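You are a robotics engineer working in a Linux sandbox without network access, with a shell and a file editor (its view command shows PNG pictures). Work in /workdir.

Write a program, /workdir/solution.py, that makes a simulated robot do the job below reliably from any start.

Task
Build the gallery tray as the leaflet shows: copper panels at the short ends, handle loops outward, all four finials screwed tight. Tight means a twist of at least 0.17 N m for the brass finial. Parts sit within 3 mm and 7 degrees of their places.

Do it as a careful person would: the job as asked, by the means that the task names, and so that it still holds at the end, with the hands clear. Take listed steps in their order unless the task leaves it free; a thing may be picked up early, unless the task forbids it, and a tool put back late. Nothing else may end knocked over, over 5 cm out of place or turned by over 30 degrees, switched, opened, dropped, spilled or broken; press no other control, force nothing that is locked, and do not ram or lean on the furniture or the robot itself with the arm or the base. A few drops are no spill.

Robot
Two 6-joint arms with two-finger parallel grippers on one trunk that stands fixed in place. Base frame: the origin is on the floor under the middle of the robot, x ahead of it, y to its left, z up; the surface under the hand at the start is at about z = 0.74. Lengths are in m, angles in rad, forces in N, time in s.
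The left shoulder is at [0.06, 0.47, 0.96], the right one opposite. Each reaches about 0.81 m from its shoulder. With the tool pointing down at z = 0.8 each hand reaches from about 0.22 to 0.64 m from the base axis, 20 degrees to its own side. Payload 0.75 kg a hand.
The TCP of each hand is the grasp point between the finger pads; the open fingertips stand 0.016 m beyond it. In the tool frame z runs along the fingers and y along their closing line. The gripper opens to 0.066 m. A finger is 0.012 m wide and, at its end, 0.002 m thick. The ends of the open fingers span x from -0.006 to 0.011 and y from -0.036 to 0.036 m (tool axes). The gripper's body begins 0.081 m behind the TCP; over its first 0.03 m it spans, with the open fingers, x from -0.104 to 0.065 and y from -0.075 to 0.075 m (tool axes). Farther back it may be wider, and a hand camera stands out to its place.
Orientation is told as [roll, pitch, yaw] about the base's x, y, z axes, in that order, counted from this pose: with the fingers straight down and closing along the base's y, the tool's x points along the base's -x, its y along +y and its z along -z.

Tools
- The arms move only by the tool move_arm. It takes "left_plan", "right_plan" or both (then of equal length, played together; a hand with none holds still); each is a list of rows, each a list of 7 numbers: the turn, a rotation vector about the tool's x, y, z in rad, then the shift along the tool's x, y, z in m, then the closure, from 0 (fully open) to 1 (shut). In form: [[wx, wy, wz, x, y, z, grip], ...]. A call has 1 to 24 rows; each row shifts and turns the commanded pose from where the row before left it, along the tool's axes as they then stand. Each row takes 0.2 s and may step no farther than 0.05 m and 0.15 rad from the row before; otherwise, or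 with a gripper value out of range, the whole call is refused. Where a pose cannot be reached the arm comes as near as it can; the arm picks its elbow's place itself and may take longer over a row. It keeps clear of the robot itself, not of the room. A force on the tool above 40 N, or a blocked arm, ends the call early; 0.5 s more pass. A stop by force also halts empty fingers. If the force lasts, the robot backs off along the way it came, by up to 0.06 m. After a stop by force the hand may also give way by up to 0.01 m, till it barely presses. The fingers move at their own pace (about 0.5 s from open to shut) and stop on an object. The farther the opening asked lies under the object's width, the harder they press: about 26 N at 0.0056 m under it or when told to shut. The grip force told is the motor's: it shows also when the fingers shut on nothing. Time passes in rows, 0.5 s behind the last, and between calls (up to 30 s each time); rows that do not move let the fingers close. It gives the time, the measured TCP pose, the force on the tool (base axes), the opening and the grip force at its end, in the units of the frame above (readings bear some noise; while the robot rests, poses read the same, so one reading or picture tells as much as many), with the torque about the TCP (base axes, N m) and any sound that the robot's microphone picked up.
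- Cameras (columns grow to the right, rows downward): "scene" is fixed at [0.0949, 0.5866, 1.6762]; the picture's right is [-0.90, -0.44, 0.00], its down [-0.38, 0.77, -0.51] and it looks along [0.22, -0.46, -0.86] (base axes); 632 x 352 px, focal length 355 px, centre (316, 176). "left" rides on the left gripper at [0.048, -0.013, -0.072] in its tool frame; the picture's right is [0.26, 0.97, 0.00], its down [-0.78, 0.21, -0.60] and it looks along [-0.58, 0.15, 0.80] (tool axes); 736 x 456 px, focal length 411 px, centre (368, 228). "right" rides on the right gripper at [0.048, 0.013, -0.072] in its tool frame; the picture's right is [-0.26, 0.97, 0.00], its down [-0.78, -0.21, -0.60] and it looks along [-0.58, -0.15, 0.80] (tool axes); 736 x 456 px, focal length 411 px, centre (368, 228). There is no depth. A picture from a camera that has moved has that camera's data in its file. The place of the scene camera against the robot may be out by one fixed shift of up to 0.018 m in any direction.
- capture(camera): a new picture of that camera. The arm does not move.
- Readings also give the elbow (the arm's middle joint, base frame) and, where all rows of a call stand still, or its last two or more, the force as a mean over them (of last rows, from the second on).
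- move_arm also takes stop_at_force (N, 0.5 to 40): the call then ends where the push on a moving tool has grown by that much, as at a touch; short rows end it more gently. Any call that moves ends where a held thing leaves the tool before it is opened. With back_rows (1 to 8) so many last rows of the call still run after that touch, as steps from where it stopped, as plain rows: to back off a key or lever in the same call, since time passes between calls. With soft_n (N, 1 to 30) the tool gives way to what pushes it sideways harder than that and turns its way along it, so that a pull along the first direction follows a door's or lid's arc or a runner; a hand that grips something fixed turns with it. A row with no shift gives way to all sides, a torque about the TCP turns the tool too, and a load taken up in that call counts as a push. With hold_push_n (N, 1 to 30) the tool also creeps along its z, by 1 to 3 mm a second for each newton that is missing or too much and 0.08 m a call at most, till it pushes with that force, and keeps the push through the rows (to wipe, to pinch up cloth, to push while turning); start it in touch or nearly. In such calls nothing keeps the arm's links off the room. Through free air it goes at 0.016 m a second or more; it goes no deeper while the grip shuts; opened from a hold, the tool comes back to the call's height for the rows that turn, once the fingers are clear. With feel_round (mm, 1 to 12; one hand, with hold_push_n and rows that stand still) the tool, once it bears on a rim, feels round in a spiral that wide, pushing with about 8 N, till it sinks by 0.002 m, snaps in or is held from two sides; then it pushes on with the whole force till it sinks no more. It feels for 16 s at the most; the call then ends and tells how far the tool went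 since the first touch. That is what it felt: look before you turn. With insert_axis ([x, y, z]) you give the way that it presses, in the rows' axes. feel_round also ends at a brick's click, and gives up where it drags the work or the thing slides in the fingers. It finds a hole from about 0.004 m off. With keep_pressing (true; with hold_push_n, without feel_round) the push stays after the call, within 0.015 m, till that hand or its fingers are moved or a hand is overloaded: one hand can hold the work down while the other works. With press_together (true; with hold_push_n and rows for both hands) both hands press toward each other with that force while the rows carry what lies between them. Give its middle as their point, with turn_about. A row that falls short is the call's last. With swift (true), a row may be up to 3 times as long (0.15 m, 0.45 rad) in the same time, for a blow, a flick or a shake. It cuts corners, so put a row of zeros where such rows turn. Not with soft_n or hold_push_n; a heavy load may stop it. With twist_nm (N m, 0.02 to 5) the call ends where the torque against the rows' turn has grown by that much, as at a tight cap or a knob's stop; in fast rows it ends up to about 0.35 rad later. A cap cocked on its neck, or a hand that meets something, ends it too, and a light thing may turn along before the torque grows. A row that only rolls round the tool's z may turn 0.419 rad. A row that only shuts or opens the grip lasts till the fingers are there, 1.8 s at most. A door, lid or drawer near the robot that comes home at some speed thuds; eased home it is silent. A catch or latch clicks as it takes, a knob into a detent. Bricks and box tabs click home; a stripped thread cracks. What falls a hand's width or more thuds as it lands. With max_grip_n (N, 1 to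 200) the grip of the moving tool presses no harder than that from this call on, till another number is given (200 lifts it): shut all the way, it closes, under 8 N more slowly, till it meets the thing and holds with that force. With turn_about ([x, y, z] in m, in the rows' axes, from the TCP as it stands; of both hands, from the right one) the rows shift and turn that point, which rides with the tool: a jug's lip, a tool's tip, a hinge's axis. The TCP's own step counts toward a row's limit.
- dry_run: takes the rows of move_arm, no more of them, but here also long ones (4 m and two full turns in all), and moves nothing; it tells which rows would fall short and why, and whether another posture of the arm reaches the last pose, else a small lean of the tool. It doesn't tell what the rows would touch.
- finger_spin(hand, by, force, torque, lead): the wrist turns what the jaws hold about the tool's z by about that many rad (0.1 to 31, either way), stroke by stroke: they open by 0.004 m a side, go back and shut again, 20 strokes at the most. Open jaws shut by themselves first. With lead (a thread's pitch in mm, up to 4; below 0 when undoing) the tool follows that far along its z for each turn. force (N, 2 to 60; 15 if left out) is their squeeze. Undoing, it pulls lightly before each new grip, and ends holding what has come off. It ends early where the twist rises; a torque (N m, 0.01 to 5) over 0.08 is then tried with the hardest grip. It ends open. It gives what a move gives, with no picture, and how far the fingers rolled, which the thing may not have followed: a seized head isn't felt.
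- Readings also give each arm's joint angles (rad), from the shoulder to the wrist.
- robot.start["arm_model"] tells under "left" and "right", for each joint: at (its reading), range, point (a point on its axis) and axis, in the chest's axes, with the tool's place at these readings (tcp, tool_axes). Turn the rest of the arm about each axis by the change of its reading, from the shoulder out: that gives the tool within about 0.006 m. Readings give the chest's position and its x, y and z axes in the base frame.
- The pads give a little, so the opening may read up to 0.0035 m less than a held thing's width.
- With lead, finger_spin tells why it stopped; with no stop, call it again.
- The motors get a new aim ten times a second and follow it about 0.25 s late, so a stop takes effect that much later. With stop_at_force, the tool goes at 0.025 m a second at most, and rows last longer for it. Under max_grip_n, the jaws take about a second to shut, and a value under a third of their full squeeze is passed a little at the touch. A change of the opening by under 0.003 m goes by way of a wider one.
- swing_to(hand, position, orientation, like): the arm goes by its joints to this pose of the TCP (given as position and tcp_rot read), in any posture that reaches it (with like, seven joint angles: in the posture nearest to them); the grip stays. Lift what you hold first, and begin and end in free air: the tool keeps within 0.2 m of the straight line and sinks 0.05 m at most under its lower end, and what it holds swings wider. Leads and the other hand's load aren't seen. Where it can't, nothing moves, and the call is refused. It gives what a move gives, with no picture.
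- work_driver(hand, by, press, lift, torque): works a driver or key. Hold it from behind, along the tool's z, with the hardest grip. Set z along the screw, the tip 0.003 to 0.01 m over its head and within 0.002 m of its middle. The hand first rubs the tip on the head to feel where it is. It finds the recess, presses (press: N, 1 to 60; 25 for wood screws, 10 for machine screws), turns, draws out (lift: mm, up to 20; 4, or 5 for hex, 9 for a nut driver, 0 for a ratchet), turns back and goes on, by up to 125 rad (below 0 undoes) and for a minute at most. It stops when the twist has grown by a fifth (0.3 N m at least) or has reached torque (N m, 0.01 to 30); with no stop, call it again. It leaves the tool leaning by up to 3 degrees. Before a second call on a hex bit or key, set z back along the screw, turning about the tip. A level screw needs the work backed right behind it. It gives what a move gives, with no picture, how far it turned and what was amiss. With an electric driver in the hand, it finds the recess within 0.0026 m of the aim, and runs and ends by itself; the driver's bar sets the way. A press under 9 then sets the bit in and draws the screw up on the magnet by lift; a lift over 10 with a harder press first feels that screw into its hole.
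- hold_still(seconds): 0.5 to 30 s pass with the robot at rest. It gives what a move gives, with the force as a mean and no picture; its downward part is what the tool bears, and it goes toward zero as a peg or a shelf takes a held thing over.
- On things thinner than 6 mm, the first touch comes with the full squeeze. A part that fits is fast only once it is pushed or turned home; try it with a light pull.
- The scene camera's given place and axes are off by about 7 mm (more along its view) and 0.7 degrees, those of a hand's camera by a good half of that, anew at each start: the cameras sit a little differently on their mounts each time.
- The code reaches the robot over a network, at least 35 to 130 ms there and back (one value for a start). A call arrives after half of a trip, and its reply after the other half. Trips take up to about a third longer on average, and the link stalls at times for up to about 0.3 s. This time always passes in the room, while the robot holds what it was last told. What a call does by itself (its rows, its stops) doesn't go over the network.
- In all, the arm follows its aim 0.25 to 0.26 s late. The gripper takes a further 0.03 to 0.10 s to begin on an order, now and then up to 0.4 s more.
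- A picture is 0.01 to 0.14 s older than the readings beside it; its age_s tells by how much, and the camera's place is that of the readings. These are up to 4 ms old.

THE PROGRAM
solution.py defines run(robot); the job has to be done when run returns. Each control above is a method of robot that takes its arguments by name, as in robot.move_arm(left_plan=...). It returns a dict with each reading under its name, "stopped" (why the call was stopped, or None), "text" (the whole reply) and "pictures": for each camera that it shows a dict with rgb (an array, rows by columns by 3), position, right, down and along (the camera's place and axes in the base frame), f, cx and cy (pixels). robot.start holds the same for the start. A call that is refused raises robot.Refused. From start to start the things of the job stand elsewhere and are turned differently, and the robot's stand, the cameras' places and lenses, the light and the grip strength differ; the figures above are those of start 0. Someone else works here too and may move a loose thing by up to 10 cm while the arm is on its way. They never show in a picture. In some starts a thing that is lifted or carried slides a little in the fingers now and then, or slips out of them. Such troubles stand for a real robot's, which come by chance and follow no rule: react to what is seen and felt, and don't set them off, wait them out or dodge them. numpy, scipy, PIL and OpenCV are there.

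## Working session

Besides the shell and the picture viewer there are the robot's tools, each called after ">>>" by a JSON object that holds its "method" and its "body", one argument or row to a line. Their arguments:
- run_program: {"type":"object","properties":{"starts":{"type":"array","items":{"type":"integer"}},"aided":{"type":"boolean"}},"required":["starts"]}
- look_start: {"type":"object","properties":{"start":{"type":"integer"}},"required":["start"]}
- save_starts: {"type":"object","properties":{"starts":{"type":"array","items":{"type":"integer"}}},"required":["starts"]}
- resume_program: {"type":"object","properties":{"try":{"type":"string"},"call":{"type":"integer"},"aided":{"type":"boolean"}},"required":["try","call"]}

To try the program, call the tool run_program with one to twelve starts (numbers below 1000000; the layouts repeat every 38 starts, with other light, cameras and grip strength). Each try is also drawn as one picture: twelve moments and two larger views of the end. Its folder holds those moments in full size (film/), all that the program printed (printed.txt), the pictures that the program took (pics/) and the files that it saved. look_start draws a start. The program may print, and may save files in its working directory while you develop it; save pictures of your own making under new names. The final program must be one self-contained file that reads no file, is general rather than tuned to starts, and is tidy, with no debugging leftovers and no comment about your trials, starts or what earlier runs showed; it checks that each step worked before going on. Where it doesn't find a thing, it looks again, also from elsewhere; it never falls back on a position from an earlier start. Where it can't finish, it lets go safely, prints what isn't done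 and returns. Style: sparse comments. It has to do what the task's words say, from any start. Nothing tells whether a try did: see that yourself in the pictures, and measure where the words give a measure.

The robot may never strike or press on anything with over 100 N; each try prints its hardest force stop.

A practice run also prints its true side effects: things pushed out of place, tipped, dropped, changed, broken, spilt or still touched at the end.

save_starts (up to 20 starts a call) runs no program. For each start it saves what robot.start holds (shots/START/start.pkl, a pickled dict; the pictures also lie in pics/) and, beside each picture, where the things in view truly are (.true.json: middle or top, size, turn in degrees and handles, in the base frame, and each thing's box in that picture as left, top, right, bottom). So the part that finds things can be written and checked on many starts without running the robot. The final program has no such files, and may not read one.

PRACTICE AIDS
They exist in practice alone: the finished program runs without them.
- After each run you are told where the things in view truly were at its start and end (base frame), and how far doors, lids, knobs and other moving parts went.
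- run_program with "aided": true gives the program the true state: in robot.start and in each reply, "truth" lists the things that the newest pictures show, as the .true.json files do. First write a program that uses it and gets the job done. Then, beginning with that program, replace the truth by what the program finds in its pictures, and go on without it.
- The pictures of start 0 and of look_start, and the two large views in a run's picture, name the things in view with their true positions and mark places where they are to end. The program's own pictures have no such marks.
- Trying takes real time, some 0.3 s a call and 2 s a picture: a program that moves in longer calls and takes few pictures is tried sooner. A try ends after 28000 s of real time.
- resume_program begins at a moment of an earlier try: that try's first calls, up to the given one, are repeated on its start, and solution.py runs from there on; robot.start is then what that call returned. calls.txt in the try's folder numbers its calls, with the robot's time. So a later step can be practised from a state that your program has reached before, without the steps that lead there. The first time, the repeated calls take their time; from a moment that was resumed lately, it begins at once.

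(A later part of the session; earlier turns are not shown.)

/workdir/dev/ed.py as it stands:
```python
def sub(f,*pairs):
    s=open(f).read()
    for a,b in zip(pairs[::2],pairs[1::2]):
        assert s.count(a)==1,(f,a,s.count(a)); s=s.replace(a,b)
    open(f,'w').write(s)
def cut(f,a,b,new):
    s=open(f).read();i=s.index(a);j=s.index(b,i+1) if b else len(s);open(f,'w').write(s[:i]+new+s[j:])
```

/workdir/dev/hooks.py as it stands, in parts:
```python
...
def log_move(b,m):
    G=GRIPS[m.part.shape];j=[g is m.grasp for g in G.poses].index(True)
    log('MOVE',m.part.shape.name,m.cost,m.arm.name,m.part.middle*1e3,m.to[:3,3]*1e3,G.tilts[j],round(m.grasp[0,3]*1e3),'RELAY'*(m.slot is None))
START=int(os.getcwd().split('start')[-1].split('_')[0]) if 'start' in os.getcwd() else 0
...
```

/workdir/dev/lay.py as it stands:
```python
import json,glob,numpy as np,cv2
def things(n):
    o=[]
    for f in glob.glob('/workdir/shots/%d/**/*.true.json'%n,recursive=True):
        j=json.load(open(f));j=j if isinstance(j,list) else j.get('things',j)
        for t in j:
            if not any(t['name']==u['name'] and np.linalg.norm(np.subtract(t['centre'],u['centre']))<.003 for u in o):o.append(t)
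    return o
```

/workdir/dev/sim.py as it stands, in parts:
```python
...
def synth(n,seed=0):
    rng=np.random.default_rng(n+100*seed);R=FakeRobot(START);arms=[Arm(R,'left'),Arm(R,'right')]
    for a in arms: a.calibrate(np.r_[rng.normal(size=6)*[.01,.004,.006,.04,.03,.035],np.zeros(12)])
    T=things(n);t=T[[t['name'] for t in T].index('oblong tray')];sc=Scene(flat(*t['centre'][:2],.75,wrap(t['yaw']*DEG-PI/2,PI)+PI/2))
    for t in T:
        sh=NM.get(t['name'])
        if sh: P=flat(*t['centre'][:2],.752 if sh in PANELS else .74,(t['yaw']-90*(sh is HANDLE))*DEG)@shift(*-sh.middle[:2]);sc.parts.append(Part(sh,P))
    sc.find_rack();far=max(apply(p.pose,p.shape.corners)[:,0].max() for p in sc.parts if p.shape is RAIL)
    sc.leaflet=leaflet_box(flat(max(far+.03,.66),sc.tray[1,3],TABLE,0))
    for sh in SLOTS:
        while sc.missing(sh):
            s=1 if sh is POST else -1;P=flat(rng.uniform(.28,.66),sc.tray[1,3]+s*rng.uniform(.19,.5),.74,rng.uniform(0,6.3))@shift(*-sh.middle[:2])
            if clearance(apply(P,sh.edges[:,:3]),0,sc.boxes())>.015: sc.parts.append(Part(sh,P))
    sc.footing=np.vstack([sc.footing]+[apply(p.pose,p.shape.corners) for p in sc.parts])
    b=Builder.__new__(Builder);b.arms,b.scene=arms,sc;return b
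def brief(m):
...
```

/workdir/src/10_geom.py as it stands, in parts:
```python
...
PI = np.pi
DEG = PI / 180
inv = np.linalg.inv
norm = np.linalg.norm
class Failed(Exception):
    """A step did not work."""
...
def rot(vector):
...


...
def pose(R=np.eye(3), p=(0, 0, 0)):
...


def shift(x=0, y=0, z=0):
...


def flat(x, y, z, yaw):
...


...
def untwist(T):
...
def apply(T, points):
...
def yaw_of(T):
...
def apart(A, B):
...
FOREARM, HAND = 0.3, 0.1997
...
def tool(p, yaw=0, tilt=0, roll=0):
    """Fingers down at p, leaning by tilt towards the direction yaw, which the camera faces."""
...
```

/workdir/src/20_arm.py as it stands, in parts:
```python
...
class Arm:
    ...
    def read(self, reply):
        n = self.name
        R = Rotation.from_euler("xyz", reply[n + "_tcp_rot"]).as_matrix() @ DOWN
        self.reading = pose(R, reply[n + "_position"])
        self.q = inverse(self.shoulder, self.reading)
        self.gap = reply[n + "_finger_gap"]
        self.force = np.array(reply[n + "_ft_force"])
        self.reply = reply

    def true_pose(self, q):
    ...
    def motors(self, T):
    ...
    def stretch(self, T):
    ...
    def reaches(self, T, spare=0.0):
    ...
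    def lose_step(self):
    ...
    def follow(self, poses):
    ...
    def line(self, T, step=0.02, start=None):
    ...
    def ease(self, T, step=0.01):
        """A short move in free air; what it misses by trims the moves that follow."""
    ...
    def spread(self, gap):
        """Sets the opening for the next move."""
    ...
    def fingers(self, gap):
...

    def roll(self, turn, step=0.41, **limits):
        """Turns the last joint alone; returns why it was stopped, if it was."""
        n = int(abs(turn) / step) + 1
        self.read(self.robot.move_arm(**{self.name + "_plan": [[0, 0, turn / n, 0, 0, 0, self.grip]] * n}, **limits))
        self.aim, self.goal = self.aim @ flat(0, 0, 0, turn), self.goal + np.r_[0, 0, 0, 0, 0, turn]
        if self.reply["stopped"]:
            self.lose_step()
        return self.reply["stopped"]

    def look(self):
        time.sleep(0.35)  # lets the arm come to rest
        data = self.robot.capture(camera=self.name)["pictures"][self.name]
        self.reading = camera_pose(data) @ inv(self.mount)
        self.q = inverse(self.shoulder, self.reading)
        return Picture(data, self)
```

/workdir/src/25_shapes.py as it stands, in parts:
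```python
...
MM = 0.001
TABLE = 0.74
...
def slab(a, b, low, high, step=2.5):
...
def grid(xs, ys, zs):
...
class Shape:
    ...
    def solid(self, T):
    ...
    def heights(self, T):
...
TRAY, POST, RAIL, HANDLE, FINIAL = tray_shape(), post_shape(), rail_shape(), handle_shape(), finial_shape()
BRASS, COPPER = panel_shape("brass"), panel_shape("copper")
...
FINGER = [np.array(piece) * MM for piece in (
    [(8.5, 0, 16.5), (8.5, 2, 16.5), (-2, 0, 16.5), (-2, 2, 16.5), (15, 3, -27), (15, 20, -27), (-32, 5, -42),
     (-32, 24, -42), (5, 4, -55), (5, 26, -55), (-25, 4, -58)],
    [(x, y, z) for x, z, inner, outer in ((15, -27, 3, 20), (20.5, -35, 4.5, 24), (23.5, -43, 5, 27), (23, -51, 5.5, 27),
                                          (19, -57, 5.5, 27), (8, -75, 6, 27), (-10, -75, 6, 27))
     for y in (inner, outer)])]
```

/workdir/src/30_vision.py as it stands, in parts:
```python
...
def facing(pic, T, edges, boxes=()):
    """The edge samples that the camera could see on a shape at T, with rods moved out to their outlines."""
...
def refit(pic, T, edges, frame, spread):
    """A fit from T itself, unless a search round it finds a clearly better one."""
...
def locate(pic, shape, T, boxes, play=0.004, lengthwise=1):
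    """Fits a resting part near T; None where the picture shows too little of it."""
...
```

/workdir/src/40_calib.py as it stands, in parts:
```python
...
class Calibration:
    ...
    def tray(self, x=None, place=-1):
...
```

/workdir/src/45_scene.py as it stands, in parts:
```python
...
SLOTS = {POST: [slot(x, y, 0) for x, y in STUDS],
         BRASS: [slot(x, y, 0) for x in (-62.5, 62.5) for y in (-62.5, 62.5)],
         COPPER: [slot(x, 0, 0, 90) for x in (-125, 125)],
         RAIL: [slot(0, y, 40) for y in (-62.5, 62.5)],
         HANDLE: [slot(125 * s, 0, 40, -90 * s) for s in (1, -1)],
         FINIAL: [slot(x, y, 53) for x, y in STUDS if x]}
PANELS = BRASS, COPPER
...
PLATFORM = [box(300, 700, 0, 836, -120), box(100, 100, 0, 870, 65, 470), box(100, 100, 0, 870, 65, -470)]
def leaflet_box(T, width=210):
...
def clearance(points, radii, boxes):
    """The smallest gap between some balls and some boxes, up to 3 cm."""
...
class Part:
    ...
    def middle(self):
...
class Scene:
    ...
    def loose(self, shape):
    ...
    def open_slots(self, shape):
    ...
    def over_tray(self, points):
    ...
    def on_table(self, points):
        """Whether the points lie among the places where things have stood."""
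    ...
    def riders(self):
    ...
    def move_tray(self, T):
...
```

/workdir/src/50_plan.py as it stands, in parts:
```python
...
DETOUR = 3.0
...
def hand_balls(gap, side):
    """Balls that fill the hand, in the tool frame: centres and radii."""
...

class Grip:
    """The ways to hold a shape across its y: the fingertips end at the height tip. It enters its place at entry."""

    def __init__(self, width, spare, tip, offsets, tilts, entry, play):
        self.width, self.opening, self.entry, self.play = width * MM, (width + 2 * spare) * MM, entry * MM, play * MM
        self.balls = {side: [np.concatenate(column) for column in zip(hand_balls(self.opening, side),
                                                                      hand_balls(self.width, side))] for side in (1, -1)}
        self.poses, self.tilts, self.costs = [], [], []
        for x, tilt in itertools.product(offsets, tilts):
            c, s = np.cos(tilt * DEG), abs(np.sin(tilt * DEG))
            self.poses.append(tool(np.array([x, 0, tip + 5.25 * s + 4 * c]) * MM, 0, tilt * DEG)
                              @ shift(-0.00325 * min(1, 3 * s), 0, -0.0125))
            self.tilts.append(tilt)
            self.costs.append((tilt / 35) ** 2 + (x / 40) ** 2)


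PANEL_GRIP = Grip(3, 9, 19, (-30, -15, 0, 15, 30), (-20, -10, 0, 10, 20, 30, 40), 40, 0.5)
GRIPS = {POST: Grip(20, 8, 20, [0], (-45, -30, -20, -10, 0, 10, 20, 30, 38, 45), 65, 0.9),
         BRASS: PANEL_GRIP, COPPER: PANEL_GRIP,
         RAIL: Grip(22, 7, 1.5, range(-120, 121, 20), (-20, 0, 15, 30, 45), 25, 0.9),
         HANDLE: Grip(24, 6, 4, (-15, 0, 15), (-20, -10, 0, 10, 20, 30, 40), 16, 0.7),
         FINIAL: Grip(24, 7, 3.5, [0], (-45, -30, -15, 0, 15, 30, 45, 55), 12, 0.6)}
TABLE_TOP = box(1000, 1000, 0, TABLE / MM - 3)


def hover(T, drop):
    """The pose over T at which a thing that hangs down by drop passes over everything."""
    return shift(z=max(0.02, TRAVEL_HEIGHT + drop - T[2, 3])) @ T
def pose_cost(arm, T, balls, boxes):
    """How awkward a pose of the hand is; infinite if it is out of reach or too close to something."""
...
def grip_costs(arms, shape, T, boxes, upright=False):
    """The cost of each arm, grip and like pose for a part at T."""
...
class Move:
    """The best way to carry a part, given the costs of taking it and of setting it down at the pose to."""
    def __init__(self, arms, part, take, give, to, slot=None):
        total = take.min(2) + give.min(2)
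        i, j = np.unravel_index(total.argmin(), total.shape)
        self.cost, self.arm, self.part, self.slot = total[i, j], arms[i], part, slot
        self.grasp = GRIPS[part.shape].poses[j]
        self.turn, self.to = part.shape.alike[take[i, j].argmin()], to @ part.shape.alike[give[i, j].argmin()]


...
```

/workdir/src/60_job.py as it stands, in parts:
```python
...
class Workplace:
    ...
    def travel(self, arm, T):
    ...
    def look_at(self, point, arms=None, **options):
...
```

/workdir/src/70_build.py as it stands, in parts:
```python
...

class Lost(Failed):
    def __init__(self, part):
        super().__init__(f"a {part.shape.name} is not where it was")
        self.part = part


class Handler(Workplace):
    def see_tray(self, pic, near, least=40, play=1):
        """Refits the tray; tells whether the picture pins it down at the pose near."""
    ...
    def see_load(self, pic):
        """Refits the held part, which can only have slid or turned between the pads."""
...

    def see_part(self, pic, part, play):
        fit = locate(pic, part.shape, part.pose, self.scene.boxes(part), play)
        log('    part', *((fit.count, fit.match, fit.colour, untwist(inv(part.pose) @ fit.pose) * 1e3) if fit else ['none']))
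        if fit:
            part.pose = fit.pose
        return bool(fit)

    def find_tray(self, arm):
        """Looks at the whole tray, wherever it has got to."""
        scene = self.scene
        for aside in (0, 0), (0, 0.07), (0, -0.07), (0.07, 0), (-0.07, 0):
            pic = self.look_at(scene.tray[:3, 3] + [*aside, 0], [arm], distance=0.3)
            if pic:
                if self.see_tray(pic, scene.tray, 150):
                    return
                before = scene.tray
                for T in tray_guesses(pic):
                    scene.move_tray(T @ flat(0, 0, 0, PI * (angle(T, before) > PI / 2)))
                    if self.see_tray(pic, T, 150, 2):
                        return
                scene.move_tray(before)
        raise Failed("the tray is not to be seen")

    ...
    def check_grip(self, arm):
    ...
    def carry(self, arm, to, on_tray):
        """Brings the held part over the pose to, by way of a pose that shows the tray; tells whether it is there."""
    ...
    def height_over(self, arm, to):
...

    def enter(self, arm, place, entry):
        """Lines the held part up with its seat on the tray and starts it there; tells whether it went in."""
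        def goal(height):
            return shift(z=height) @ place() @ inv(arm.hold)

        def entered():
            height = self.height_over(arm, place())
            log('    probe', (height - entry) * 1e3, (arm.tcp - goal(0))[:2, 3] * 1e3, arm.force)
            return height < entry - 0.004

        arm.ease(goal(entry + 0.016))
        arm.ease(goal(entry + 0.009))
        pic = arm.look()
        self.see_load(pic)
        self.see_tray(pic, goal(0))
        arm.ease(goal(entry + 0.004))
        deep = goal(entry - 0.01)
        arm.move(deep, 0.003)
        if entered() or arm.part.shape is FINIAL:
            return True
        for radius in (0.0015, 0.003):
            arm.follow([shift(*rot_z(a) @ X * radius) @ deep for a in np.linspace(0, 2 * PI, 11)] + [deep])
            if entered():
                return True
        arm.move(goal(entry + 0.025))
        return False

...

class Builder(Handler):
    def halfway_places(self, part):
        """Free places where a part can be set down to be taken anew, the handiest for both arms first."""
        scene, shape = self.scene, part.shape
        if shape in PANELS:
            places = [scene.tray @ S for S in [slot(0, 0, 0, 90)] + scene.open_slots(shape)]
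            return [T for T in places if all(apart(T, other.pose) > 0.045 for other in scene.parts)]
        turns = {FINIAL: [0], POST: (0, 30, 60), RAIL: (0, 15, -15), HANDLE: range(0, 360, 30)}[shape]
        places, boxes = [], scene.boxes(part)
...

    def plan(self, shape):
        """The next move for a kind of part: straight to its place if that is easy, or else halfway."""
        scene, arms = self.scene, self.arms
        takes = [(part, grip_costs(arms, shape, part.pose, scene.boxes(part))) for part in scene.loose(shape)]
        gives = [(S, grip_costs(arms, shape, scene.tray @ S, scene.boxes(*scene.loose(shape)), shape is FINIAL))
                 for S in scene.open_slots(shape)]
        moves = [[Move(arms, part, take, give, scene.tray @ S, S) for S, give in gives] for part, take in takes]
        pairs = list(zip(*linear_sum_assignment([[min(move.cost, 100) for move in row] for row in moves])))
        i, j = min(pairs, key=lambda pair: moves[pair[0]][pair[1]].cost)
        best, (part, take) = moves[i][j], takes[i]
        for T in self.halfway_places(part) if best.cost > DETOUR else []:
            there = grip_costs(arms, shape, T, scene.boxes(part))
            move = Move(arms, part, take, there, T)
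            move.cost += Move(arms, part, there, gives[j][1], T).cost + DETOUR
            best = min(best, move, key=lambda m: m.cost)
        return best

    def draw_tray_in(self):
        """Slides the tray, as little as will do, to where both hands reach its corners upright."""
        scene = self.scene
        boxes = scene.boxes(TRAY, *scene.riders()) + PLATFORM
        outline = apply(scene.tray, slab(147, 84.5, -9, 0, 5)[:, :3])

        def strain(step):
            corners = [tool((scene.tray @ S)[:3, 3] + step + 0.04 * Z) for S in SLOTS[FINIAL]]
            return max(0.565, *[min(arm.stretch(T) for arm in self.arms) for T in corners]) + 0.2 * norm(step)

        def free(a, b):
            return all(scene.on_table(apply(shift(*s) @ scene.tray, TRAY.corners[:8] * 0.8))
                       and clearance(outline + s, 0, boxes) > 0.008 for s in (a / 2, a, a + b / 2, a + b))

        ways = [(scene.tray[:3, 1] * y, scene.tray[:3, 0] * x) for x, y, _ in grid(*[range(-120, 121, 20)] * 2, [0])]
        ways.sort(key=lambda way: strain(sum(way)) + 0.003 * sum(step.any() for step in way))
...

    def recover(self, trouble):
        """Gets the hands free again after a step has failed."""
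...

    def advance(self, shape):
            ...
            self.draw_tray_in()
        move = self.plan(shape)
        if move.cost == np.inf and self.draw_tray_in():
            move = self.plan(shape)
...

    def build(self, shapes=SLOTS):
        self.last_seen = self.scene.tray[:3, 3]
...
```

```bash
cd /workdir; export OMP_NUM_THREADS=1; python3 - <<'E'
exec(open('dev/ed.py').read())
cut('src/50_plan.py','class Grip:','TABLE_TOP =','''class Grip:
    """The ways to hold a shape across its y, with the fingertips at the height tip.

    On the way down to its seat it has to find a hole or groove at each of the heights entries; sway helps it to.
    """

    def __init__(self, width, spare, tip, offsets, tilts, entries, sway, yaws=(0,)):
        self.width, self.opening = width * MM, (width + 2 * spare) * MM
        self.entries, self.sway = np.array(entries) * MM, sway * MM
        self.balls = {side: [np.concatenate(column) for column in zip(hand_balls(self.opening, side),
                                                                      hand_balls(self.width, side))] for side in (1, -1)}
        self.poses, self.tilts, self.costs = [], [], []
        for x, yaw, tilt in itertools.product(offsets, yaws, tilts):
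            c, s = np.cos(tilt * DEG), abs(np.sin(tilt * DEG))
            self.poses.append(tool(np.array([x, 0, tip + 5.25 * s + 4 * c]) * MM, yaw, tilt * DEG)
                              @ shift(-0.00325 * min(1, 3 * s), 0, -0.0125))
            self.tilts.append(tilt)
            self.costs.append((tilt / 35) ** 2 + (x / 40) ** 2)


PANEL_GRIP = Grip(3, 9, 19, (-30, -15, 0, 15, 30), (-30, -20, -10, 0, 10, 20, 30, 38, 45), [40], 1.0)
GRIPS = {POST: Grip(20, 8, 20, [0], (-45, -30, -20, -10, 0, 10, 20, 30, 38, 45), [65, 38], 1.3),
         BRASS: PANEL_GRIP, COPPER: PANEL_GRIP,
         RAIL: Grip(22, 7, 1.5, range(-100, 101, 20), (-20, 0, 15, 30, 45), [25, 7.5], 1.3),
         HANDLE: Grip(24, 6, 4, (-15, 0, 15), (-20, -10, 0, 10, 20, 30, 40), [16, 9], 1.0, (0, PI)),
         FINIAL: Grip(23, 7, 3.5, [0], (-45, -30, -15, 0, 15, 30, 45, 55), [12], 1.0)}
''')
cut('src/20_arm.py','    def roll(self','    def look(self','''    def roll(self, turn, step=0.41, **limits):
        """Sets the fingers, then turns the last joint alone; returns why it was stopped, if it was."""
        n = int(np.ceil(abs(turn) / step))
        rows = [[0, 0, float(turn) / n if i else 0, 0, 0, 0, self.grip] for i in range(n + 1)]
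        self.read(self.robot.move_arm(**{self.name + "_plan": rows}, **limits))
        self.aim, self.goal = self.aim @ flat(0, 0, 0, turn), self.goal + np.r_[0, 0, 0, 0, 0, turn]
        if self.reply["stopped"]:
            self.lose_step()
        return self.reply["stopped"]

''')
sub('src/20_arm.py','''        self.reply = reply
''','''        self.twist = -np.dot(reply[n + "_torque"], R[:, 2])
        self.reply = reply
''')
f='src/70_build.py'
cut(f,'    def see_part(','    def find_tray','''    def see_part(self, pic, part, play):
        fit = locate(pic, part.shape, part.pose, self.scene.boxes(part), play)
        log('    part', *((fit.count, fit.match, fit.colour, untwist(inv(part.pose) @ fit.pose) * 1e3) if fit else ['none']))
        seen = bool(fit) and fit.match + fit.colour / 2 > 0.88
        if seen:
            part.pose = fit.pose
        return seen

''')
cut(f,'    def enter(self','class Builder','''    def thread(self, arm, place, entry, sway):
        """Lowers the load past an opening while the wrist sways it round; tells whether it went in."""
        T, end = place() @ inv(arm.hold), max(entry - 0.009, -0.002)
        poses, size = [], np.array([1 / HAND, 1 / HAND, 0.5 / max(0.02, arm.part.shape.half[0])]) * sway
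        for k, height in enumerate(np.linspace(entry + 0.002, entry - 0.004, 14)):
            turn = rot(size * [np.cos(1.1 * k), np.sin(1.1 * k), np.sin(0.7 * k)])
            poses.append(shift(z=height) @ T @ shift(z=-HAND) @ pose(turn) @ shift(z=HAND))
        arm.follow(arm.line(poses[0], 0.004) + poses[1:] + arm.line(shift(z=end) @ T, 0.002, poses[-1]))
        height = self.height_over(arm, place())
        log('    thread', entry * 1e3, (height - entry) * 1e3, (arm.tcp - T)[:2, 3] * 1e3, arm.force)
        return height < entry - 0.0028 or arm.part.shape is not FINIAL and False

    def enter(self, arm, place, entries, sway):
        """Lines the load up with its seat and lowers it there; where it catches, it is lifted out again."""
        def goal(height):
            return shift(z=height) @ place() @ inv(arm.hold)

        def sinks():
            for entry in entries:
                if not self.thread(arm, place, entry, sway):
                    return False
            if arm.part.shape is FINIAL:
                return True
            for height in [*np.arange(entry - 0.016, 0.004, -0.013), -0.002]:
                arm.move(goal(height), 0.004)
                log('    sink', height * 1e3, self.height_over(arm, place()) * 1e3, (arm.tcp - goal(0))[:2, 3] * 1e3, arm.force)
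                if self.height_over(arm, place()) > height + 0.0055:
                    return False
            return True

        arm.ease(goal(entries[0] + 0.018))
        arm.ease(goal(entries[0] + 0.012))
        self.check_grip(arm)
        pic = arm.look()
        self.see_load(pic)
        self.see_tray(pic, goal(0))
        if self.height_over(arm, place()) < entries[0] + 0.008:
            arm.move(goal(entries[0] + 0.018))
        arm.ease(goal(entries[0] + 0.006))
        if sinks():
            return True
        arm.move(goal(entries[0] + 0.028), 0.008)
        return False

    def give(self, arm, target, slot=None):
        part, scene, grip = arm.part, self.scene, GRIPS[arm.part.shape]
        on_tray, seat = scene.over_tray(target[:3, 3]), inv(scene.tray) @ target

        def place():
            return scene.tray @ seat if on_tray else target

        if not self.carry(arm, target, on_tray) and on_tray:
            self.find_tray(arm)
        T = place() @ inv(arm.hold)
        T = hover(T, T[2, 3] - part.shape.heights(target)[0])
        if apart(T, arm.tcp) > 0.01:
            self.travel(arm, T)
        if slot is not None or part.shape in PANELS and abs(target[2, 1]) < 0.3:
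            entries = [0.0475, 0.038] if part.shape is POST and abs(seat[0, 3]) < 0.01 else grip.entries if on_tray else [0.01]
            if not any(self.enter(arm, place, entries, grip.sway * k) for k in (1, 1.3, 1.8, 1, 2.5, 1.5)):
                raise Failed(f"the {part.shape.name} does not go in")
        else:
            arm.move(shift(z=-0.001) @ place() @ inv(arm.hold), 0.006)
        log('    seated', self.height_over(arm, place()) * 1e3, (arm.tcp @ arm.hold - place())[:2, 3] * 1e3, arm.force)
        self.check_grip(arm)
        if part.shape is FINIAL and slot is not None:
            self.screw(arm, slot)
        part.pose, part.slot, arm.part = place(), slot, None
        arm.fingers(grip.opening)
        pic = self.look_at(0.8 * part.middle + 0.2 * scene.tray[:3, 3], [arm], distance=0.23, near=arm.tcp)
        if pic:
            self.see_tray(pic, part.pose)
            keep = part.pose
            self.see_part(pic, part, 0.002)
            part.pose = keep

    def pull_tray(self, step):
        """Slides the tray by a part that sits on its middle line; tells whether there was one to hold."""
        scene, moves = self.scene, []
        for part in scene.riders():
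            lever = (part.middle - scene.tray[:3, 3]) * [1, 1, 0]
            if part.slot is not None and norm(np.cross(lever, step)) < 0.01 * norm(step):
                to = shift(*step) @ part.pose
                take = grip_costs(self.arms, part.shape, part.pose, scene.boxes(part))
                moves.append(Move(self.arms, part, take, grip_costs(self.arms, part.shape, to, []), to))
                moves[-1].cost += DETOUR * (lever @ step < 0)
        move = min(moves, key=lambda m: m.cost, default=None)
        if move is None or move.cost == np.inf:
            return False
        arm, start = move.arm, scene.tray
        log('PULL', step * 1e3, move.part.shape.name, move.cost, arm.name)
        self.take(move)
        before = arm.tcp
        for _ in range(2):
            arm.move(shift(*(step - (arm.tcp - before)[:3, 3])[:2]) @ arm.true_pose(arm.goal), 0.004)
            log('    pulled', (arm.tcp - before)[:3, 3] * 1e3, arm.force)
        arm.move(arm.tcp)
        scene.move_tray(shift(*(arm.tcp - before)[:2, 3]) @ start)
        arm.part = None
        arm.fingers(GRIPS[move.part.shape].opening)
        self.find_tray(arm)
        return True

    def slide_rail(self, rail, arm, touch, step):
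        """Draws a rail over the table with the shut fingers' tip in its middle hole."""
        def at(height):
            return shift(*rail.middle + [0, 0, RAIL.half[2] + height]) @ touch

        pic = self.look_at(rail.middle, [arm], distance=0.3, near=at(0))
        if not pic or not self.see_part(pic, rail, 0.004):
            raise Lost(rail)
        arm.spread(0)
        self.travel(arm, hover(at(0), 0.02))
        for height in 0.025, 0.016, 0.008:
            arm.ease(at(height), 0.02)
        arm.move(at(-0.007), 0.003)
        before = arm.tcp
        log('    pressed', (arm.tcp - at(0))[:3, 3] * 1e3, arm.force)
        arm.move(shift(*step) @ at(-0.007), 0.005)
        log('    slid', (arm.tcp - at(0))[:3, 3] * 1e3, arm.force)
        rail.pose = shift(*(arm.tcp - before)[:2, 3]) @ rail.pose
        arm.move(shift(z=0.008) @ arm.tcp, 0.002)
        pic = self.look_at(rail.middle, [arm], distance=0.3, near=arm.tcp)
        if not pic or not any(self.see_part(pic, rail, play) for play in (0.008, 0.02)):
            raise Lost(rail)

    def finial_height(self, arm, slot, guess):
        pic = arm.look()
        self.see_tray(pic, self.scene.tray @ slot)
        T = shift(z=guess) @ self.scene.tray @ slot
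        fit = refit(pic, T, facing(pic, T, FINIAL.edges, FINIAL.solid(T)), T, np.array([3, 3, 0.01, 0.7, 0.7, 3]) * MM)
        log('    finial', fit.match, fit.x[3:] * 1e3, (guess + fit.x[5]) * 1e3)
        return guess + fit.x[5] if fit.match > 0.3 else None

    def screw(self, arm, slot):
        """Runs the held finial down its thread in light strokes, then tightens it with the full grip."""
        def regrip(start):
            arm.fingers(0.036)
            arm.move(shift(z=0.012) @ arm.true_pose(arm.goal))
            if not arm.in_step:
                arm.trim = trim
            arm.roll(start - arm.goal[5])
            seen = self.finial_height(arm, slot, height)
            T = tool((self.scene.tray @ slot)[:3, 3] + (height + 0.021) * Z, yaw_of(arm.true_pose(arm.goal)) + PI)
            arm.ease(shift(z=0.005) @ T)
            arm.ease(T)
            arm.spread(0)
            return seen

        height, trim = 0.0065, arm.trim
        for _ in range(12):
            turn = 2.85 - arm.goal[5]
            stopped = arm.roll(turn, twist_nm=0.08, max_grip_n=9)
            log('    stroke', arm.q[5], arm.twist, arm.force, arm.gap * 1e3, (arm.tcp - self.scene.tray @ slot)[:3, 3] * 1e3)
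            height = 0 if stopped else max(0, height - PITCH * turn / 2 / PI)
            regrip(-1 if stopped else -2.85)
            if stopped:
                break
        for _ in range(14):
            arm.roll(0.15, max_grip_n=200)
            log('    tighten', arm.q[5], (arm.goal - arm.q)[5] * 1e3, arm.twist, arm.force, arm.gap * 1e3)
            if arm.twist > TIGHT:
                break


''')
sub(f,'''class Lost(Failed):''','''PITCH = 0.001
TIGHT = 0.3


class Lost(Failed):''',"return height < entry - 0.0028 or arm.part.shape is not FINIAL and False","return height < entry - (0.0028 if arm.part.shape is FINIAL else 0.0045)")
cut(f,'    def plan(self','    def draw_tray_in','''    def best_slide(self, rail, give):
        """The cost, arm, tool pose about the touched point and step of the slide that makes a rail handiest."""
        scene, boxes = self.scene, self.scene.boxes(rail)
        outline, steps = apply(rail.pose, RAIL.edges[::4, :3]), []
        for step in grid(range(-90, 91, 15), range(-120, 121, 40), [0]):
            if step.any() and scene.on_table(apply(rail.pose, RAIL.corners * 0.7) + step) and all(
                    clearance(outline + u * step, 0, boxes) > 0.013 * u for u in (0.25, 0.5, 0.75, 1)):
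                take = grip_costs(self.arms, RAIL, shift(*step) @ rail.pose, boxes)
                steps.append((Move(self.arms, rail, take, give, rail.pose).cost + 10 * norm(step), step))
        top, options = rail.middle + RAIL.half[2] * Z, [(np.inf,)]
        for cost, step in sorted(steps, key=lambda s: s[0])[:4]:
            for arm, yaw, tilt in itertools.product(self.arms, range(0, 360, 20), (25, 35, 45, 55)):
                touch = tool((0, 0, 0), yaw * DEG, tilt * DEG) @ shift(*-FINGER[0][0])
                ends = [shift(*top + u * step) @ touch for u in (0, 1)]
                if all(arm.reaches(hover(T, 0.02)) for T in ends):
                    awkward = sum(pose_cost(arm, T, hand_balls(0, arm.side), boxes) for T in ends)
                    options.append((cost + awkward + 0.5 * touch[:3, 2] @ step / norm(step), arm, touch, step))
        return min(options, key=lambda o: o[0])

    def plan(self, parts, slots):
        """The best move for one of these parts: straight to a slot if that is easy, or else halfway."""
        scene, arms, shape = self.scene, self.arms, parts[0].shape
        takes = [grip_costs(arms, shape, part.pose, scene.boxes(part)) for part in parts]
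        gives = [grip_costs(arms, shape, scene.tray @ S, scene.boxes(*parts), shape is FINIAL) for S in slots]
        moves = [[Move(arms, part, take, give, scene.tray @ S, S) for S, give in zip(slots, gives)]
                 for part, take in zip(parts, takes)]
        pairs = zip(*linear_sum_assignment([[min(move.cost, 100) for move in row] for row in moves]))
        # Panels change hands in open slots, so the hardest goes first; other parts make room for each other.
        for i, j in sorted(pairs, key=lambda pair: moves[pair[0]][pair[1]].cost, reverse=shape in PANELS):
            best, part = moves[i][j], parts[i]
            for T in self.halfway_places(part) if best.cost > DETOUR else []:
                there = grip_costs(arms, shape, T, scene.boxes(part))
                move = Move(arms, part, takes[i], there, T)
                move.cost += Move(arms, part, there, gives[j], T).cost + DETOUR
                best = min(best, move, key=lambda m: m.cost)
            if shape is RAIL and best.cost > 2 * DETOUR:
                cost, *slide = self.best_slide(part, gives[j])
                if cost + DETOUR < best.cost:
                    best.cost, best.slide = cost + DETOUR, slide
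            best.bound_for = slots[j]
            if best.cost < np.inf:
                break
        return best

''')
sub('src/50_plan.py','''        self.grasp = GRIPS[part.shape].poses[j]
''','''        self.grasp, self.bound_for, self.slide = GRIPS[part.shape].poses[j], slot, None
''')
cut(f,'        move = self.plan(shape)\n        if move.cost == np.inf and','    def build','''        parts, slots = scene.loose(shape), scene.open_slots(shape)
        for _ in range(3):
            move = self.plan(parts, slots)
            if move.cost == np.inf and self.draw_tray_in():
                move = self.plan(parts, slots)
            if move.cost == np.inf:
                raise Failed(f"a {shape.name} or its place is out of reach")
            log_move(self, move)
            if move.slide:
                self.slide_rail(move.part, *move.slide)
            else:
                self.take(move)
                self.give(move.arm, move.to, move.slot)
            if move.part.slot is not None:
                break
            parts, slots = [move.part], [move.bound_for]

''')
sub('dev/hooks.py',"'RELAY'*(m.slot is None))","'RELAY'*(m.slot is None),m.slide and ('SLIDE',m.slide[0].name,m.slide[1][:3,2]*10,m.slide[2]*1e3) or '')")
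E
cat > tmp/p2.py <<'E'
exec(open('dev/sim.py').read())
def log(*a): pass
def log_move(b,m):
    if m.cost>5 or m.slide: o.append(brief(m)+(' slide %s %s'%(m.slide[0].name[0],(m.slide[2][:2]*1e3).astype(int)) if m.slide else ''))
def take(b,m): m.arm.part=m.part
def give(b,arm,to,slot=None): arm.part.pose,arm.part.slot=to,slot
def slide_rail(b,r,arm,touch,step): r.pose=shift(*step)@r.pose
_pull=Handler.pull_tray
class Ok(Exception): pass
def pull(b,step):
    def t(m): raise Ok
    b.take=t
    try: _pull(b,step);o.append('NOPULL');return False
    except Ok: b.scene.move_tray(shift(*step)@b.scene.tray);o.append('pull %s'%(step[:2]*1e3).astype(int));return True
    finally: del b.take
Builder.take,Builder.give,Builder.slide_rail,Builder.pull_tray=take,give,slide_rail,pull
for n in map(int,sys.argv[1:]):
    b=synth(n,int(os.environ.get('SEED',0)));sc=b.scene;o=[];t=time.time();t0=(sc.tray[:2,3]*1e3).astype(int)
    for sh in SLOTS:
        for k in range(8):
            if not sc.loose(sh): break
            try: b.advance(sh)
            except Failed as e:
                o.append('FAIL %s %s'%(sh.name,[(p.middle[:2]*1e3).astype(int).tolist() for p in sc.loose(sh)]))
                for p,S in zip(sc.loose(sh),sc.open_slots(sh)): p.pose,p.slot=sc.tray@S,S
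    print(n,t0,'; '.join(o),round(time.time()-t),flush=True)
E
(python3 tmp/p2.py $(seq 0 2 37) > tmp/o0.txt & python3 tmp/p2.py $(seq 1 2 37) > tmp/o1.txt; wait); sort -n tmp/o0.txt tmp/o1.txt
```

```text
0 [436  55] copp> 5.9 l t0; rail 5.7 r t45; pull [-39  -2]; pull [  1 -19] 18
1 [ 454 -104] copp> 5.8 l t20; rail 7.1 l t-20 slide r [ -15 -120]; pull [-59   1]; pull [ 1 59]; fini> 6.2 r t30; fini> 6.7 r t30 16
2 [476  31] bras> 5.2 l t0; copp> 8.3 l t20; pull [-59   6]; FAIL rail [[648, 54]]; hand> 6.7 r t-20; fini> 6.4 r t-30; fini> 6.4 r t-30 15
3 [362  23] FAIL rail [[207, 53]]; hand> 6.0 r t0; fini> 6.9 r t15; fini> 6.3 r t15 19
4 [450 100] rail 5.5 l t45; pull [-60   0]; pull [  0 -60]; fini> 7.6 r t15; fini> 8.3 r t30 13
5 [483   3] bras> 5.3 l t0; copp> 6.4 l t20; rail 10.6 l t45 @611,33; pull [-59  -2] 18
6 [373   3] rail 5.5 l t-20 slide r [45  0]; hand> 9.3 r t-10 @594,-430 23
7 [470   0] copp> 5.5 l t20; rail 9.3 r t45 @611,-59 slide r [-30 -80]; pull [-40   0] 20
8 [370  50] FAIL post [[676, 207]]; rail 8.6 l t-20 slide r [15  0]; hand> 5.7 r t0 22
9 [364  19] rail 11.6 l t-20 @208,26 slide l [45 80]; rail 6.9 l t15; hand> 7.1 r t0; fini> 5.0 r t0 23
10 [449 -63] copp> 10.1 l t10 @519,367; copp 6.8 r t45; rail 10.0 r t45 @597,33; pull [-39   0]; pull [ 0 39]; fini> 8.0 r t15; fini> 8.3 r t-45 20
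11 [482 -32] post> 5.1 l t30; copp> 8.0 l t38; rail 6.8 r t30; pull [-59  -1]; pull [ 0 19] 19
12 [439 -52] copp> 6.6 l t38; pull [-39  -1]; fini> 5.1 r t15 20
13 [420   0]  15
14 [378 -63] rail 7.2 l t-20 slide l [ 30 120]; fini> 5.1 r t15 17
15 [422  63] pull [ -1 -19] 14
16 [400 -66] copp> 5.5 l t0; rail 4.6 l t-20 slide l [45 40]; fini> 5.5 r t0 21
17 [385 106] rail 7.8 l t-20 slide l [30 40]; pull [-20   0]; pull [  0 -40]; fini> 5.3 r t15; fini> 5.0 r t0 22
18 [ 381 -106] rail 4.7 l t-20 slide r [ 30 -40]; pull [-2 39]; fini> 5.1 r t15 16
19 [389  43]  13
20 [410   9]  18
21 [444  17] pull [-39  -2]; fini> 5.3 r t-15 13
22 [362 109] pull [-19   0]; pull [  0 -19]; FAIL rail [[220, 200]]; hand> 6.0 r t-10; fini> 5.3 r t0; fini> 5.3 r t0 19
23 [438 -64] copp> 6.1 l t30; rail 5.8 l t-20 slide r [ -30 -120]; pull [-79  11]; fini> 5.0 r t15 20
24 [371 -22] post> 5.2 l t38; FAIL rail [[229, -61]]; hand> 8.3 r t30 20
25 [496  55] bras> 8.6 l t0; bras 5.4 r t45; pull [-19   0]; pull [  0 -19]; copp> 7.2 l t20; rail 6.3 l t30 slide l [-45  40]; pull [-59   2]; fini> 5.6 r t0; fini> 5.3 r t15 17
26 [354 -18] hand> 9.3 r t30 @645,-369; fini> 5.1 r t0; fini> 5.6 r t15 17
27 [369  90] rail 12.1 l t-20 @235,-11 slide l [15 80]; rail 7.7 l t15; fini> 5.2 r t15; fini> 7.7 r t30 20
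28 [406  10] rail 6.9 l t45 slide l [-30 120] 17
29 [418 103] pull [-39   0]; pull [  0 -39]; fini> 5.1 r t0; fini> 5.2 r t0 15
30 [390  75] rail 5.1 l t-20 slide l [45 40]; hand> 5.5 r t20 18
31 [370 116] rail 11.7 l t-20 @213,120 slide l [30 80]; rail 6.7 l t15; pull [-19  -1]; pull [  2 -39]; fini> 5.3 r t0; fini> 5.1 r t0 19
32 [384  34] hand> 5.2 r t0; fini> 5.9 r t30 14
33 [359 -48] fini> 5.1 r t0; fini> 5.2 r t15 12
34 [361  53] FAIL rail [[219, 32]]; hand> 6.6 r t0; fini> 5.2 r t15; fini> 5.2 r t0 16
35 [399  -6] rail 5.8 r t45 17
36 [386  34] FAIL post [[705, 268]]; rail 7.3 l t45 slide l [-45  80]; hand> 5.4 r t-10 16
37 [479  51] bras 5.9 l t45; copp> 8.7 l t10; copp 5.1 r t38; rail 9.7 l t-20 @607,46 slide l [  0 120]; pull [-59  -1]; pull [  0 -39] 17
```

```bash
cd /workdir; export OMP_NUM_THREADS=1; cat > tmp/p3.py <<'E'
exec(open('dev/sim.py').read())
b=synth(2);sc=b.scene;sc.parts=[p for p in sc.parts if p.shape in (RAIL,HANDLE,FINIAL)]
rail=max(sc.loose(RAIL),key=lambda p:p.middle[0]);boxes=sc.boxes(rail);outline=apply(rail.pose, RAIL.edges[::4, :3]);print(rail.middle,yaw_of(rail.pose)/DEG,yaw_of(sc.tray)/DEG)
give=[grip_costs(b.arms,RAIL,sc.tray@S,boxes) for S in SLOTS[RAIL]];print([g.min() for g in give])
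for step in grid(range(-90, 91, 15), range(-120, 121, 40), [0]):
    a=sc.on_table(apply(rail.pose, RAIL.corners * 0.7) + step);c=all(clearance(outline + u * step, 0, boxes) > 0.013 * u for u in (0.25, 0.5, 0.75, 1))
    if a and c: print(step*1e3,grip_costs(b.arms,RAIL,shift(*step)@rail.pose,boxes).min())
top=rail.middle
for arm, yaw, tilt in itertools.product(b.arms, range(0, 360, 20), (25, 35, 45, 55)):
    T=shift(*top)@tool((0, 0, 0), yaw * DEG, tilt * DEG) @ shift(*-FINGER[0][0])
    if arm.stretch(T)<.594: print(arm.name,yaw,tilt,round(arm.stretch(T),3),arm.motors(T),arm.reaches(hover(T,.02)),pose_cost(arm,T,hand_balls(0,arm.side),boxes))
E
python3 tmp/p3.py
```

```text
[0.65 0.05 0.74] -88.0 83.99999999999999
[np.float64(1.7188772697509993), np.float64(0.16985552472530044)]
[ -45. -120.    0.] 4.3060924446267475
[-45. -80.   0.] inf
[-45. -40.   0.] inf
[-45.   0.   0.] inf
[-45.  40.   0.] 3.8757471217417727
[-45.  80.   0.] 1.9207348358272138
[-45. 120.   0.] 0.9651869515551297
[ -30. -120.    0.] inf
[-30. -80.   0.] inf
[-30. -40.   0.] inf
[-30.   0.   0.] 5.118809809693694
[-30.  40.   0.] 3.1985546031991623
[-30.  80.   0.] 2.2821822880169598
[-30. 120.   0.] 1.6937740826844094
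[ -15. -120.    0.] inf
[-15. -80.   0.] inf
[-15. -40.   0.] inf
[-15.   0.   0.] inf
[-15.  40.   0.] 5.387010584065639
[-15.  80.   0.] 4.043915049295892
[-15. 120.   0.] 2.62860336248188
[   0. -120.    0.] inf
[  0. -80.   0.] inf
[  0. -40.   0.] inf
[0. 0. 0.] inf
[ 0. 40.  0.] inf
[ 0. 80.  0.] inf
[  0. 120.   0.] 5.3349772510461335
left 300 45 0.593 [-0.51  1.26  0.62 -0.54  0.6   0.89] True inf
left 300 55 0.575 [-0.49  1.2   0.85 -1.05  0.44  1.41] True inf
left 320 45 0.577 [-0.6   1.17  0.82 -0.1   0.33  0.22] True 1.290511944209606
left 320 55 0.555 [-0.59  1.12  1.02 -1.01  0.05  1.12] False inf
left 340 45 0.583 [-0.68  1.2   0.76  0.61  0.44 -0.74] True 1.5627922485627204
left 340 55 0.562 [-0.7   1.15  0.96  1.33  0.25 -1.46] True inf
```

```bash
cd /workdir; export OMP_NUM_THREADS=1; python3 - <<'E'
exec(open('dev/ed.py').read())
f='src/70_build.py'
cut(f,'    def best_slide(','    def plan(self','''    def best_slide(self, rail, give):
        """The slide that makes a rail handiest: cost, arm, the tool's pose in the rail's frame, and step."""
        scene, boxes = self.scene, self.scene.boxes(rail)

        def awkward(arm, T):
            return pose_cost(arm, T, hand_balls(0, arm.side), boxes) if arm.reaches(hover(T, 0.02)) else np.inf

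        touches = [(arm, hole, tool(rail.middle + rail.pose[:3, 0] * hole + RAIL.half[2] * Z, yaw * DEG, tilt * DEG)
                    @ shift(*-FINGER[0][0])) for arm, hole, yaw, tilt in
                   itertools.product(self.arms, (-0.125, 0, 0.125), range(0, 360, 15), (25, 35, 45))]
        touches = [touch for touch in touches if awkward(touch[0], touch[2]) < np.inf]
        outline, options = apply(rail.pose, RAIL.edges[::4, :3]), [(np.inf,)]
        for step in grid(range(-90, 91, 15), range(-120, 121, 40), [0]):
            if step.any() and scene.on_table(apply(rail.pose, RAIL.corners * 0.7) + step) and all(
                    clearance(outline + u * step, 0, boxes) > 0.013 * u for u in (0.25, 0.5, 0.75, 1)):
                take = grip_costs(self.arms, RAIL, shift(*step) @ rail.pose, boxes)
                cost = Move(self.arms, rail, take, give, rail.pose).cost + 10 * norm(step)
                along, across, _ = step @ rail.pose[:3, :3]
                options += [(cost + awkward(arm, T) + awkward(arm, shift(*step) @ T) + 0.5 * T[:3, 2] @ step / norm(step),
                             arm, inv(rail.pose) @ T, step) for arm, hole, T in touches
                            if cost < min(o[0] for o in options) and (not hole or along * np.sign(hole) > 4 * abs(across))]
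        return min(options, key=lambda o: o[0])

''')
sub(f,'''            return shift(*rail.middle + [0, 0, RAIL.half[2] + height]) @ touch
''','''            return shift(z=height) @ rail.pose @ touch
''',"tip in its middle hole","tip in one of its holes")
cut(f,'    def draw_tray_in','    def recover','''    def shift_tray(self, least_x=0.0):
        """Slides the tray, as little as will do, to where the hands reach its corners upright; tells whether it did."""
        scene = self.scene
        boxes = scene.boxes(TRAY, *scene.riders()) + PLATFORM
        outline = apply(scene.tray, slab(147, 84.5, -9, 0, 5)[:, :3])

        def strain(step):
            corners = [tool((scene.tray @ S)[:3, 3] + step + 0.04 * Z) for S in SLOTS[FINIAL]]
            stretch = max(min(arm.stretch(T) for arm in self.arms) for T in corners)
            return max(0, stretch - 0.565) + max(0, least_x - scene.tray[0, 3] - step[0]) + 0.1 * norm(step)

        def free(a, b):
            return all(scene.on_table(apply(shift(*s) @ scene.tray, TRAY.corners[:8] * 0.8))
                       and clearance(outline + s, 0, boxes) > 0.012 for s in (a / 2, a, a + b / 2, a + b) if s.any())

        ways = [(scene.tray[:3, 1] * y, scene.tray[:3, 0] * x) for x, y, _ in grid(*[range(-120, 121, 15)] * 2, [0])]
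        ways.sort(key=lambda way: strain(sum(way)) + 0.008 * sum(step.any() for step in way))
        way = next(way for way in ways if free(*way))
        return strain(np.zeros(3)) > 0.015 and any([step.any() and self.pull_tray(step) for step in way])

''')
sub(f,'''            self.draw_tray_in()
''','''            self.shift_tray()
''','''            if move.cost == np.inf and self.draw_tray_in():''','''            if move.cost > 3 * DETOUR and self.shift_tray(0.395 * (shape is RAIL)):''')
sub('dev/hooks.py','m.slide[1][:3,2]*10','(m.part.pose@m.slide[1])[:3,2]*10,round(m.slide[1][0,3]*1e3)')
sub('dev/sim.py',"sc.leaflet=leaflet_box(flat(max(far+.03,.66),sc.tray[1,3],TABLE,0))","sc.leaflet=leaflet_box(flat(max(far+.03,.66),sc.tray[1,3]-.08*(n in(8,36)),TABLE,0))")
E
(python3 tmp/p2.py $(seq 0 2 37) > tmp/o0.txt & python3 tmp/p2.py $(seq 1 2 37) > tmp/o1.txt; wait); sort -n tmp/o0.txt tmp/o1.txt | sed 's/; fini> [^;]*//g; s/; hand> [^;]*//g'
```

```text
0 [436  55] copp> 5.9 l t0; rail 5.7 r t45; pull [-59  -3]
1 [ 454 -104] copp> 5.8 l t20; rail 7.1 l t-20 slide r [ -15 -120]; pull [-59   1]; pull [ 1 59]
2 [476  31] bras> 5.2 l t0; copp> 8.3 l t20; rail 8.2 l t-20 slide l [-30 120]; pull [-59   6]
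3 [362  23] pull [44 -4]; rail 4.5 l t-20 slide r [ 60 -40]
4 [450 100] rail 5.5 l t45; pull [-60   0]; pull [  0 -60]
5 [483   3] bras> 5.3 l t0; copp> 6.4 l t20; pull [-59  -2]; rail 7.7 l t45 slide l [-30  40]
6 [373   3] rail 5.6 l t-20 slide l [45  0]; FAIL handle [[594, -430]] 19
7 [470   0] copp> 5.5 l t20; rail 7.2 r t45 slide r [-15 -80]; pull [-45   0] 22
8 [370  50] rail 8.4 l t-20 slide r [15  0]
9 [364  19] pull [29 -2]; rail 4.6 l t-20 slide l [60  0] 23
10 [449 -63] pull [-14   0]; NOPULL; copp> 8.2 l t0; rail 6.4 r t45 slide r [ -30 -120]; pull [-59   1]
11 [482 -32] post> 5.1 l t30; copp> 8.0 l t38; rail 6.8 r t30; pull [-74  -1]
12 [439 -52] copp> 6.6 l t38; pull [-44  -1]
13 [420   0]  14
14 [378 -63] rail 6.8 l t-20 slide l [ 30 120]
15 [422  63] pull [ -2 -29] 14
16 [400 -66] copp> 5.5 l t0; rail 4.6 l t-20 slide l [45 40]
17 [385 106] rail 7.8 l t-20 slide l [30 40]; pull [  0 -60] 21
18 [ 381 -106] rail 4.7 l t-20 slide r [ 30 -40]; pull [-2 44]
19 [389  43]  12
20 [410   9]  17
21 [444  17] pull [-29  -1]
22 [362 109] pull [29  0]; pull [  0 -29]; rail 5.2 l t-20 slide l [45  0]; pull [  0 -29] 22
23 [438 -64] copp> 6.1 l t30; rail 5.8 l t-20 slide r [ -30 -120]; pull [-74  10]
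24 [371 -22] post> 5.2 l t38; pull [29 -1]; rail 4.9 l t-20 slide l [30  0] 24
25 [496  55] bras> 8.6 l t0; bras 5.4 r t45; pull [-29   1]; pull [  0 -14]; copp> 7.0 l t10; rail 5.8 l t30 slide l [-45  40]; pull [-59   2]
26 [354 -18] hand> 7.8 r t40
27 [369  90] pull [29  0]; pull [  0 -44]; rail 4.3 l t-20 slide l [30  0]
28 [406  10] rail 5.8 l t45 slide l [-30 120] 17
29 [418 103] pull [ -1 -74] 15
30 [390  75] rail 5.0 l t-20 slide l [45 40]
31 [370 116] pull [  2 -29]; rail 11.8 l t-20 @213,120 slide l [30 40]; rail 6.6 l t15 slide l [ 15 120]; pull [-29  -2]
32 [384  34] hand> 5.2 r t0
33 [359 -48] fini> 5.1 r t0
34 [361  53] pull [29  0]; rail 4.9 l t-20 slide r [ 45 -40] 20
35 [399  -6] rail 5.8 r t45 16
36 [386  34] rail 6.1 l t45 slide l [-30 120]
37 [479  51] bras 5.9 l t45; copp> 8.7 l t10; copp 5.1 r t38; rail 7.3 l t-20 slide l [  0 120]; pull [-89  -1]
```

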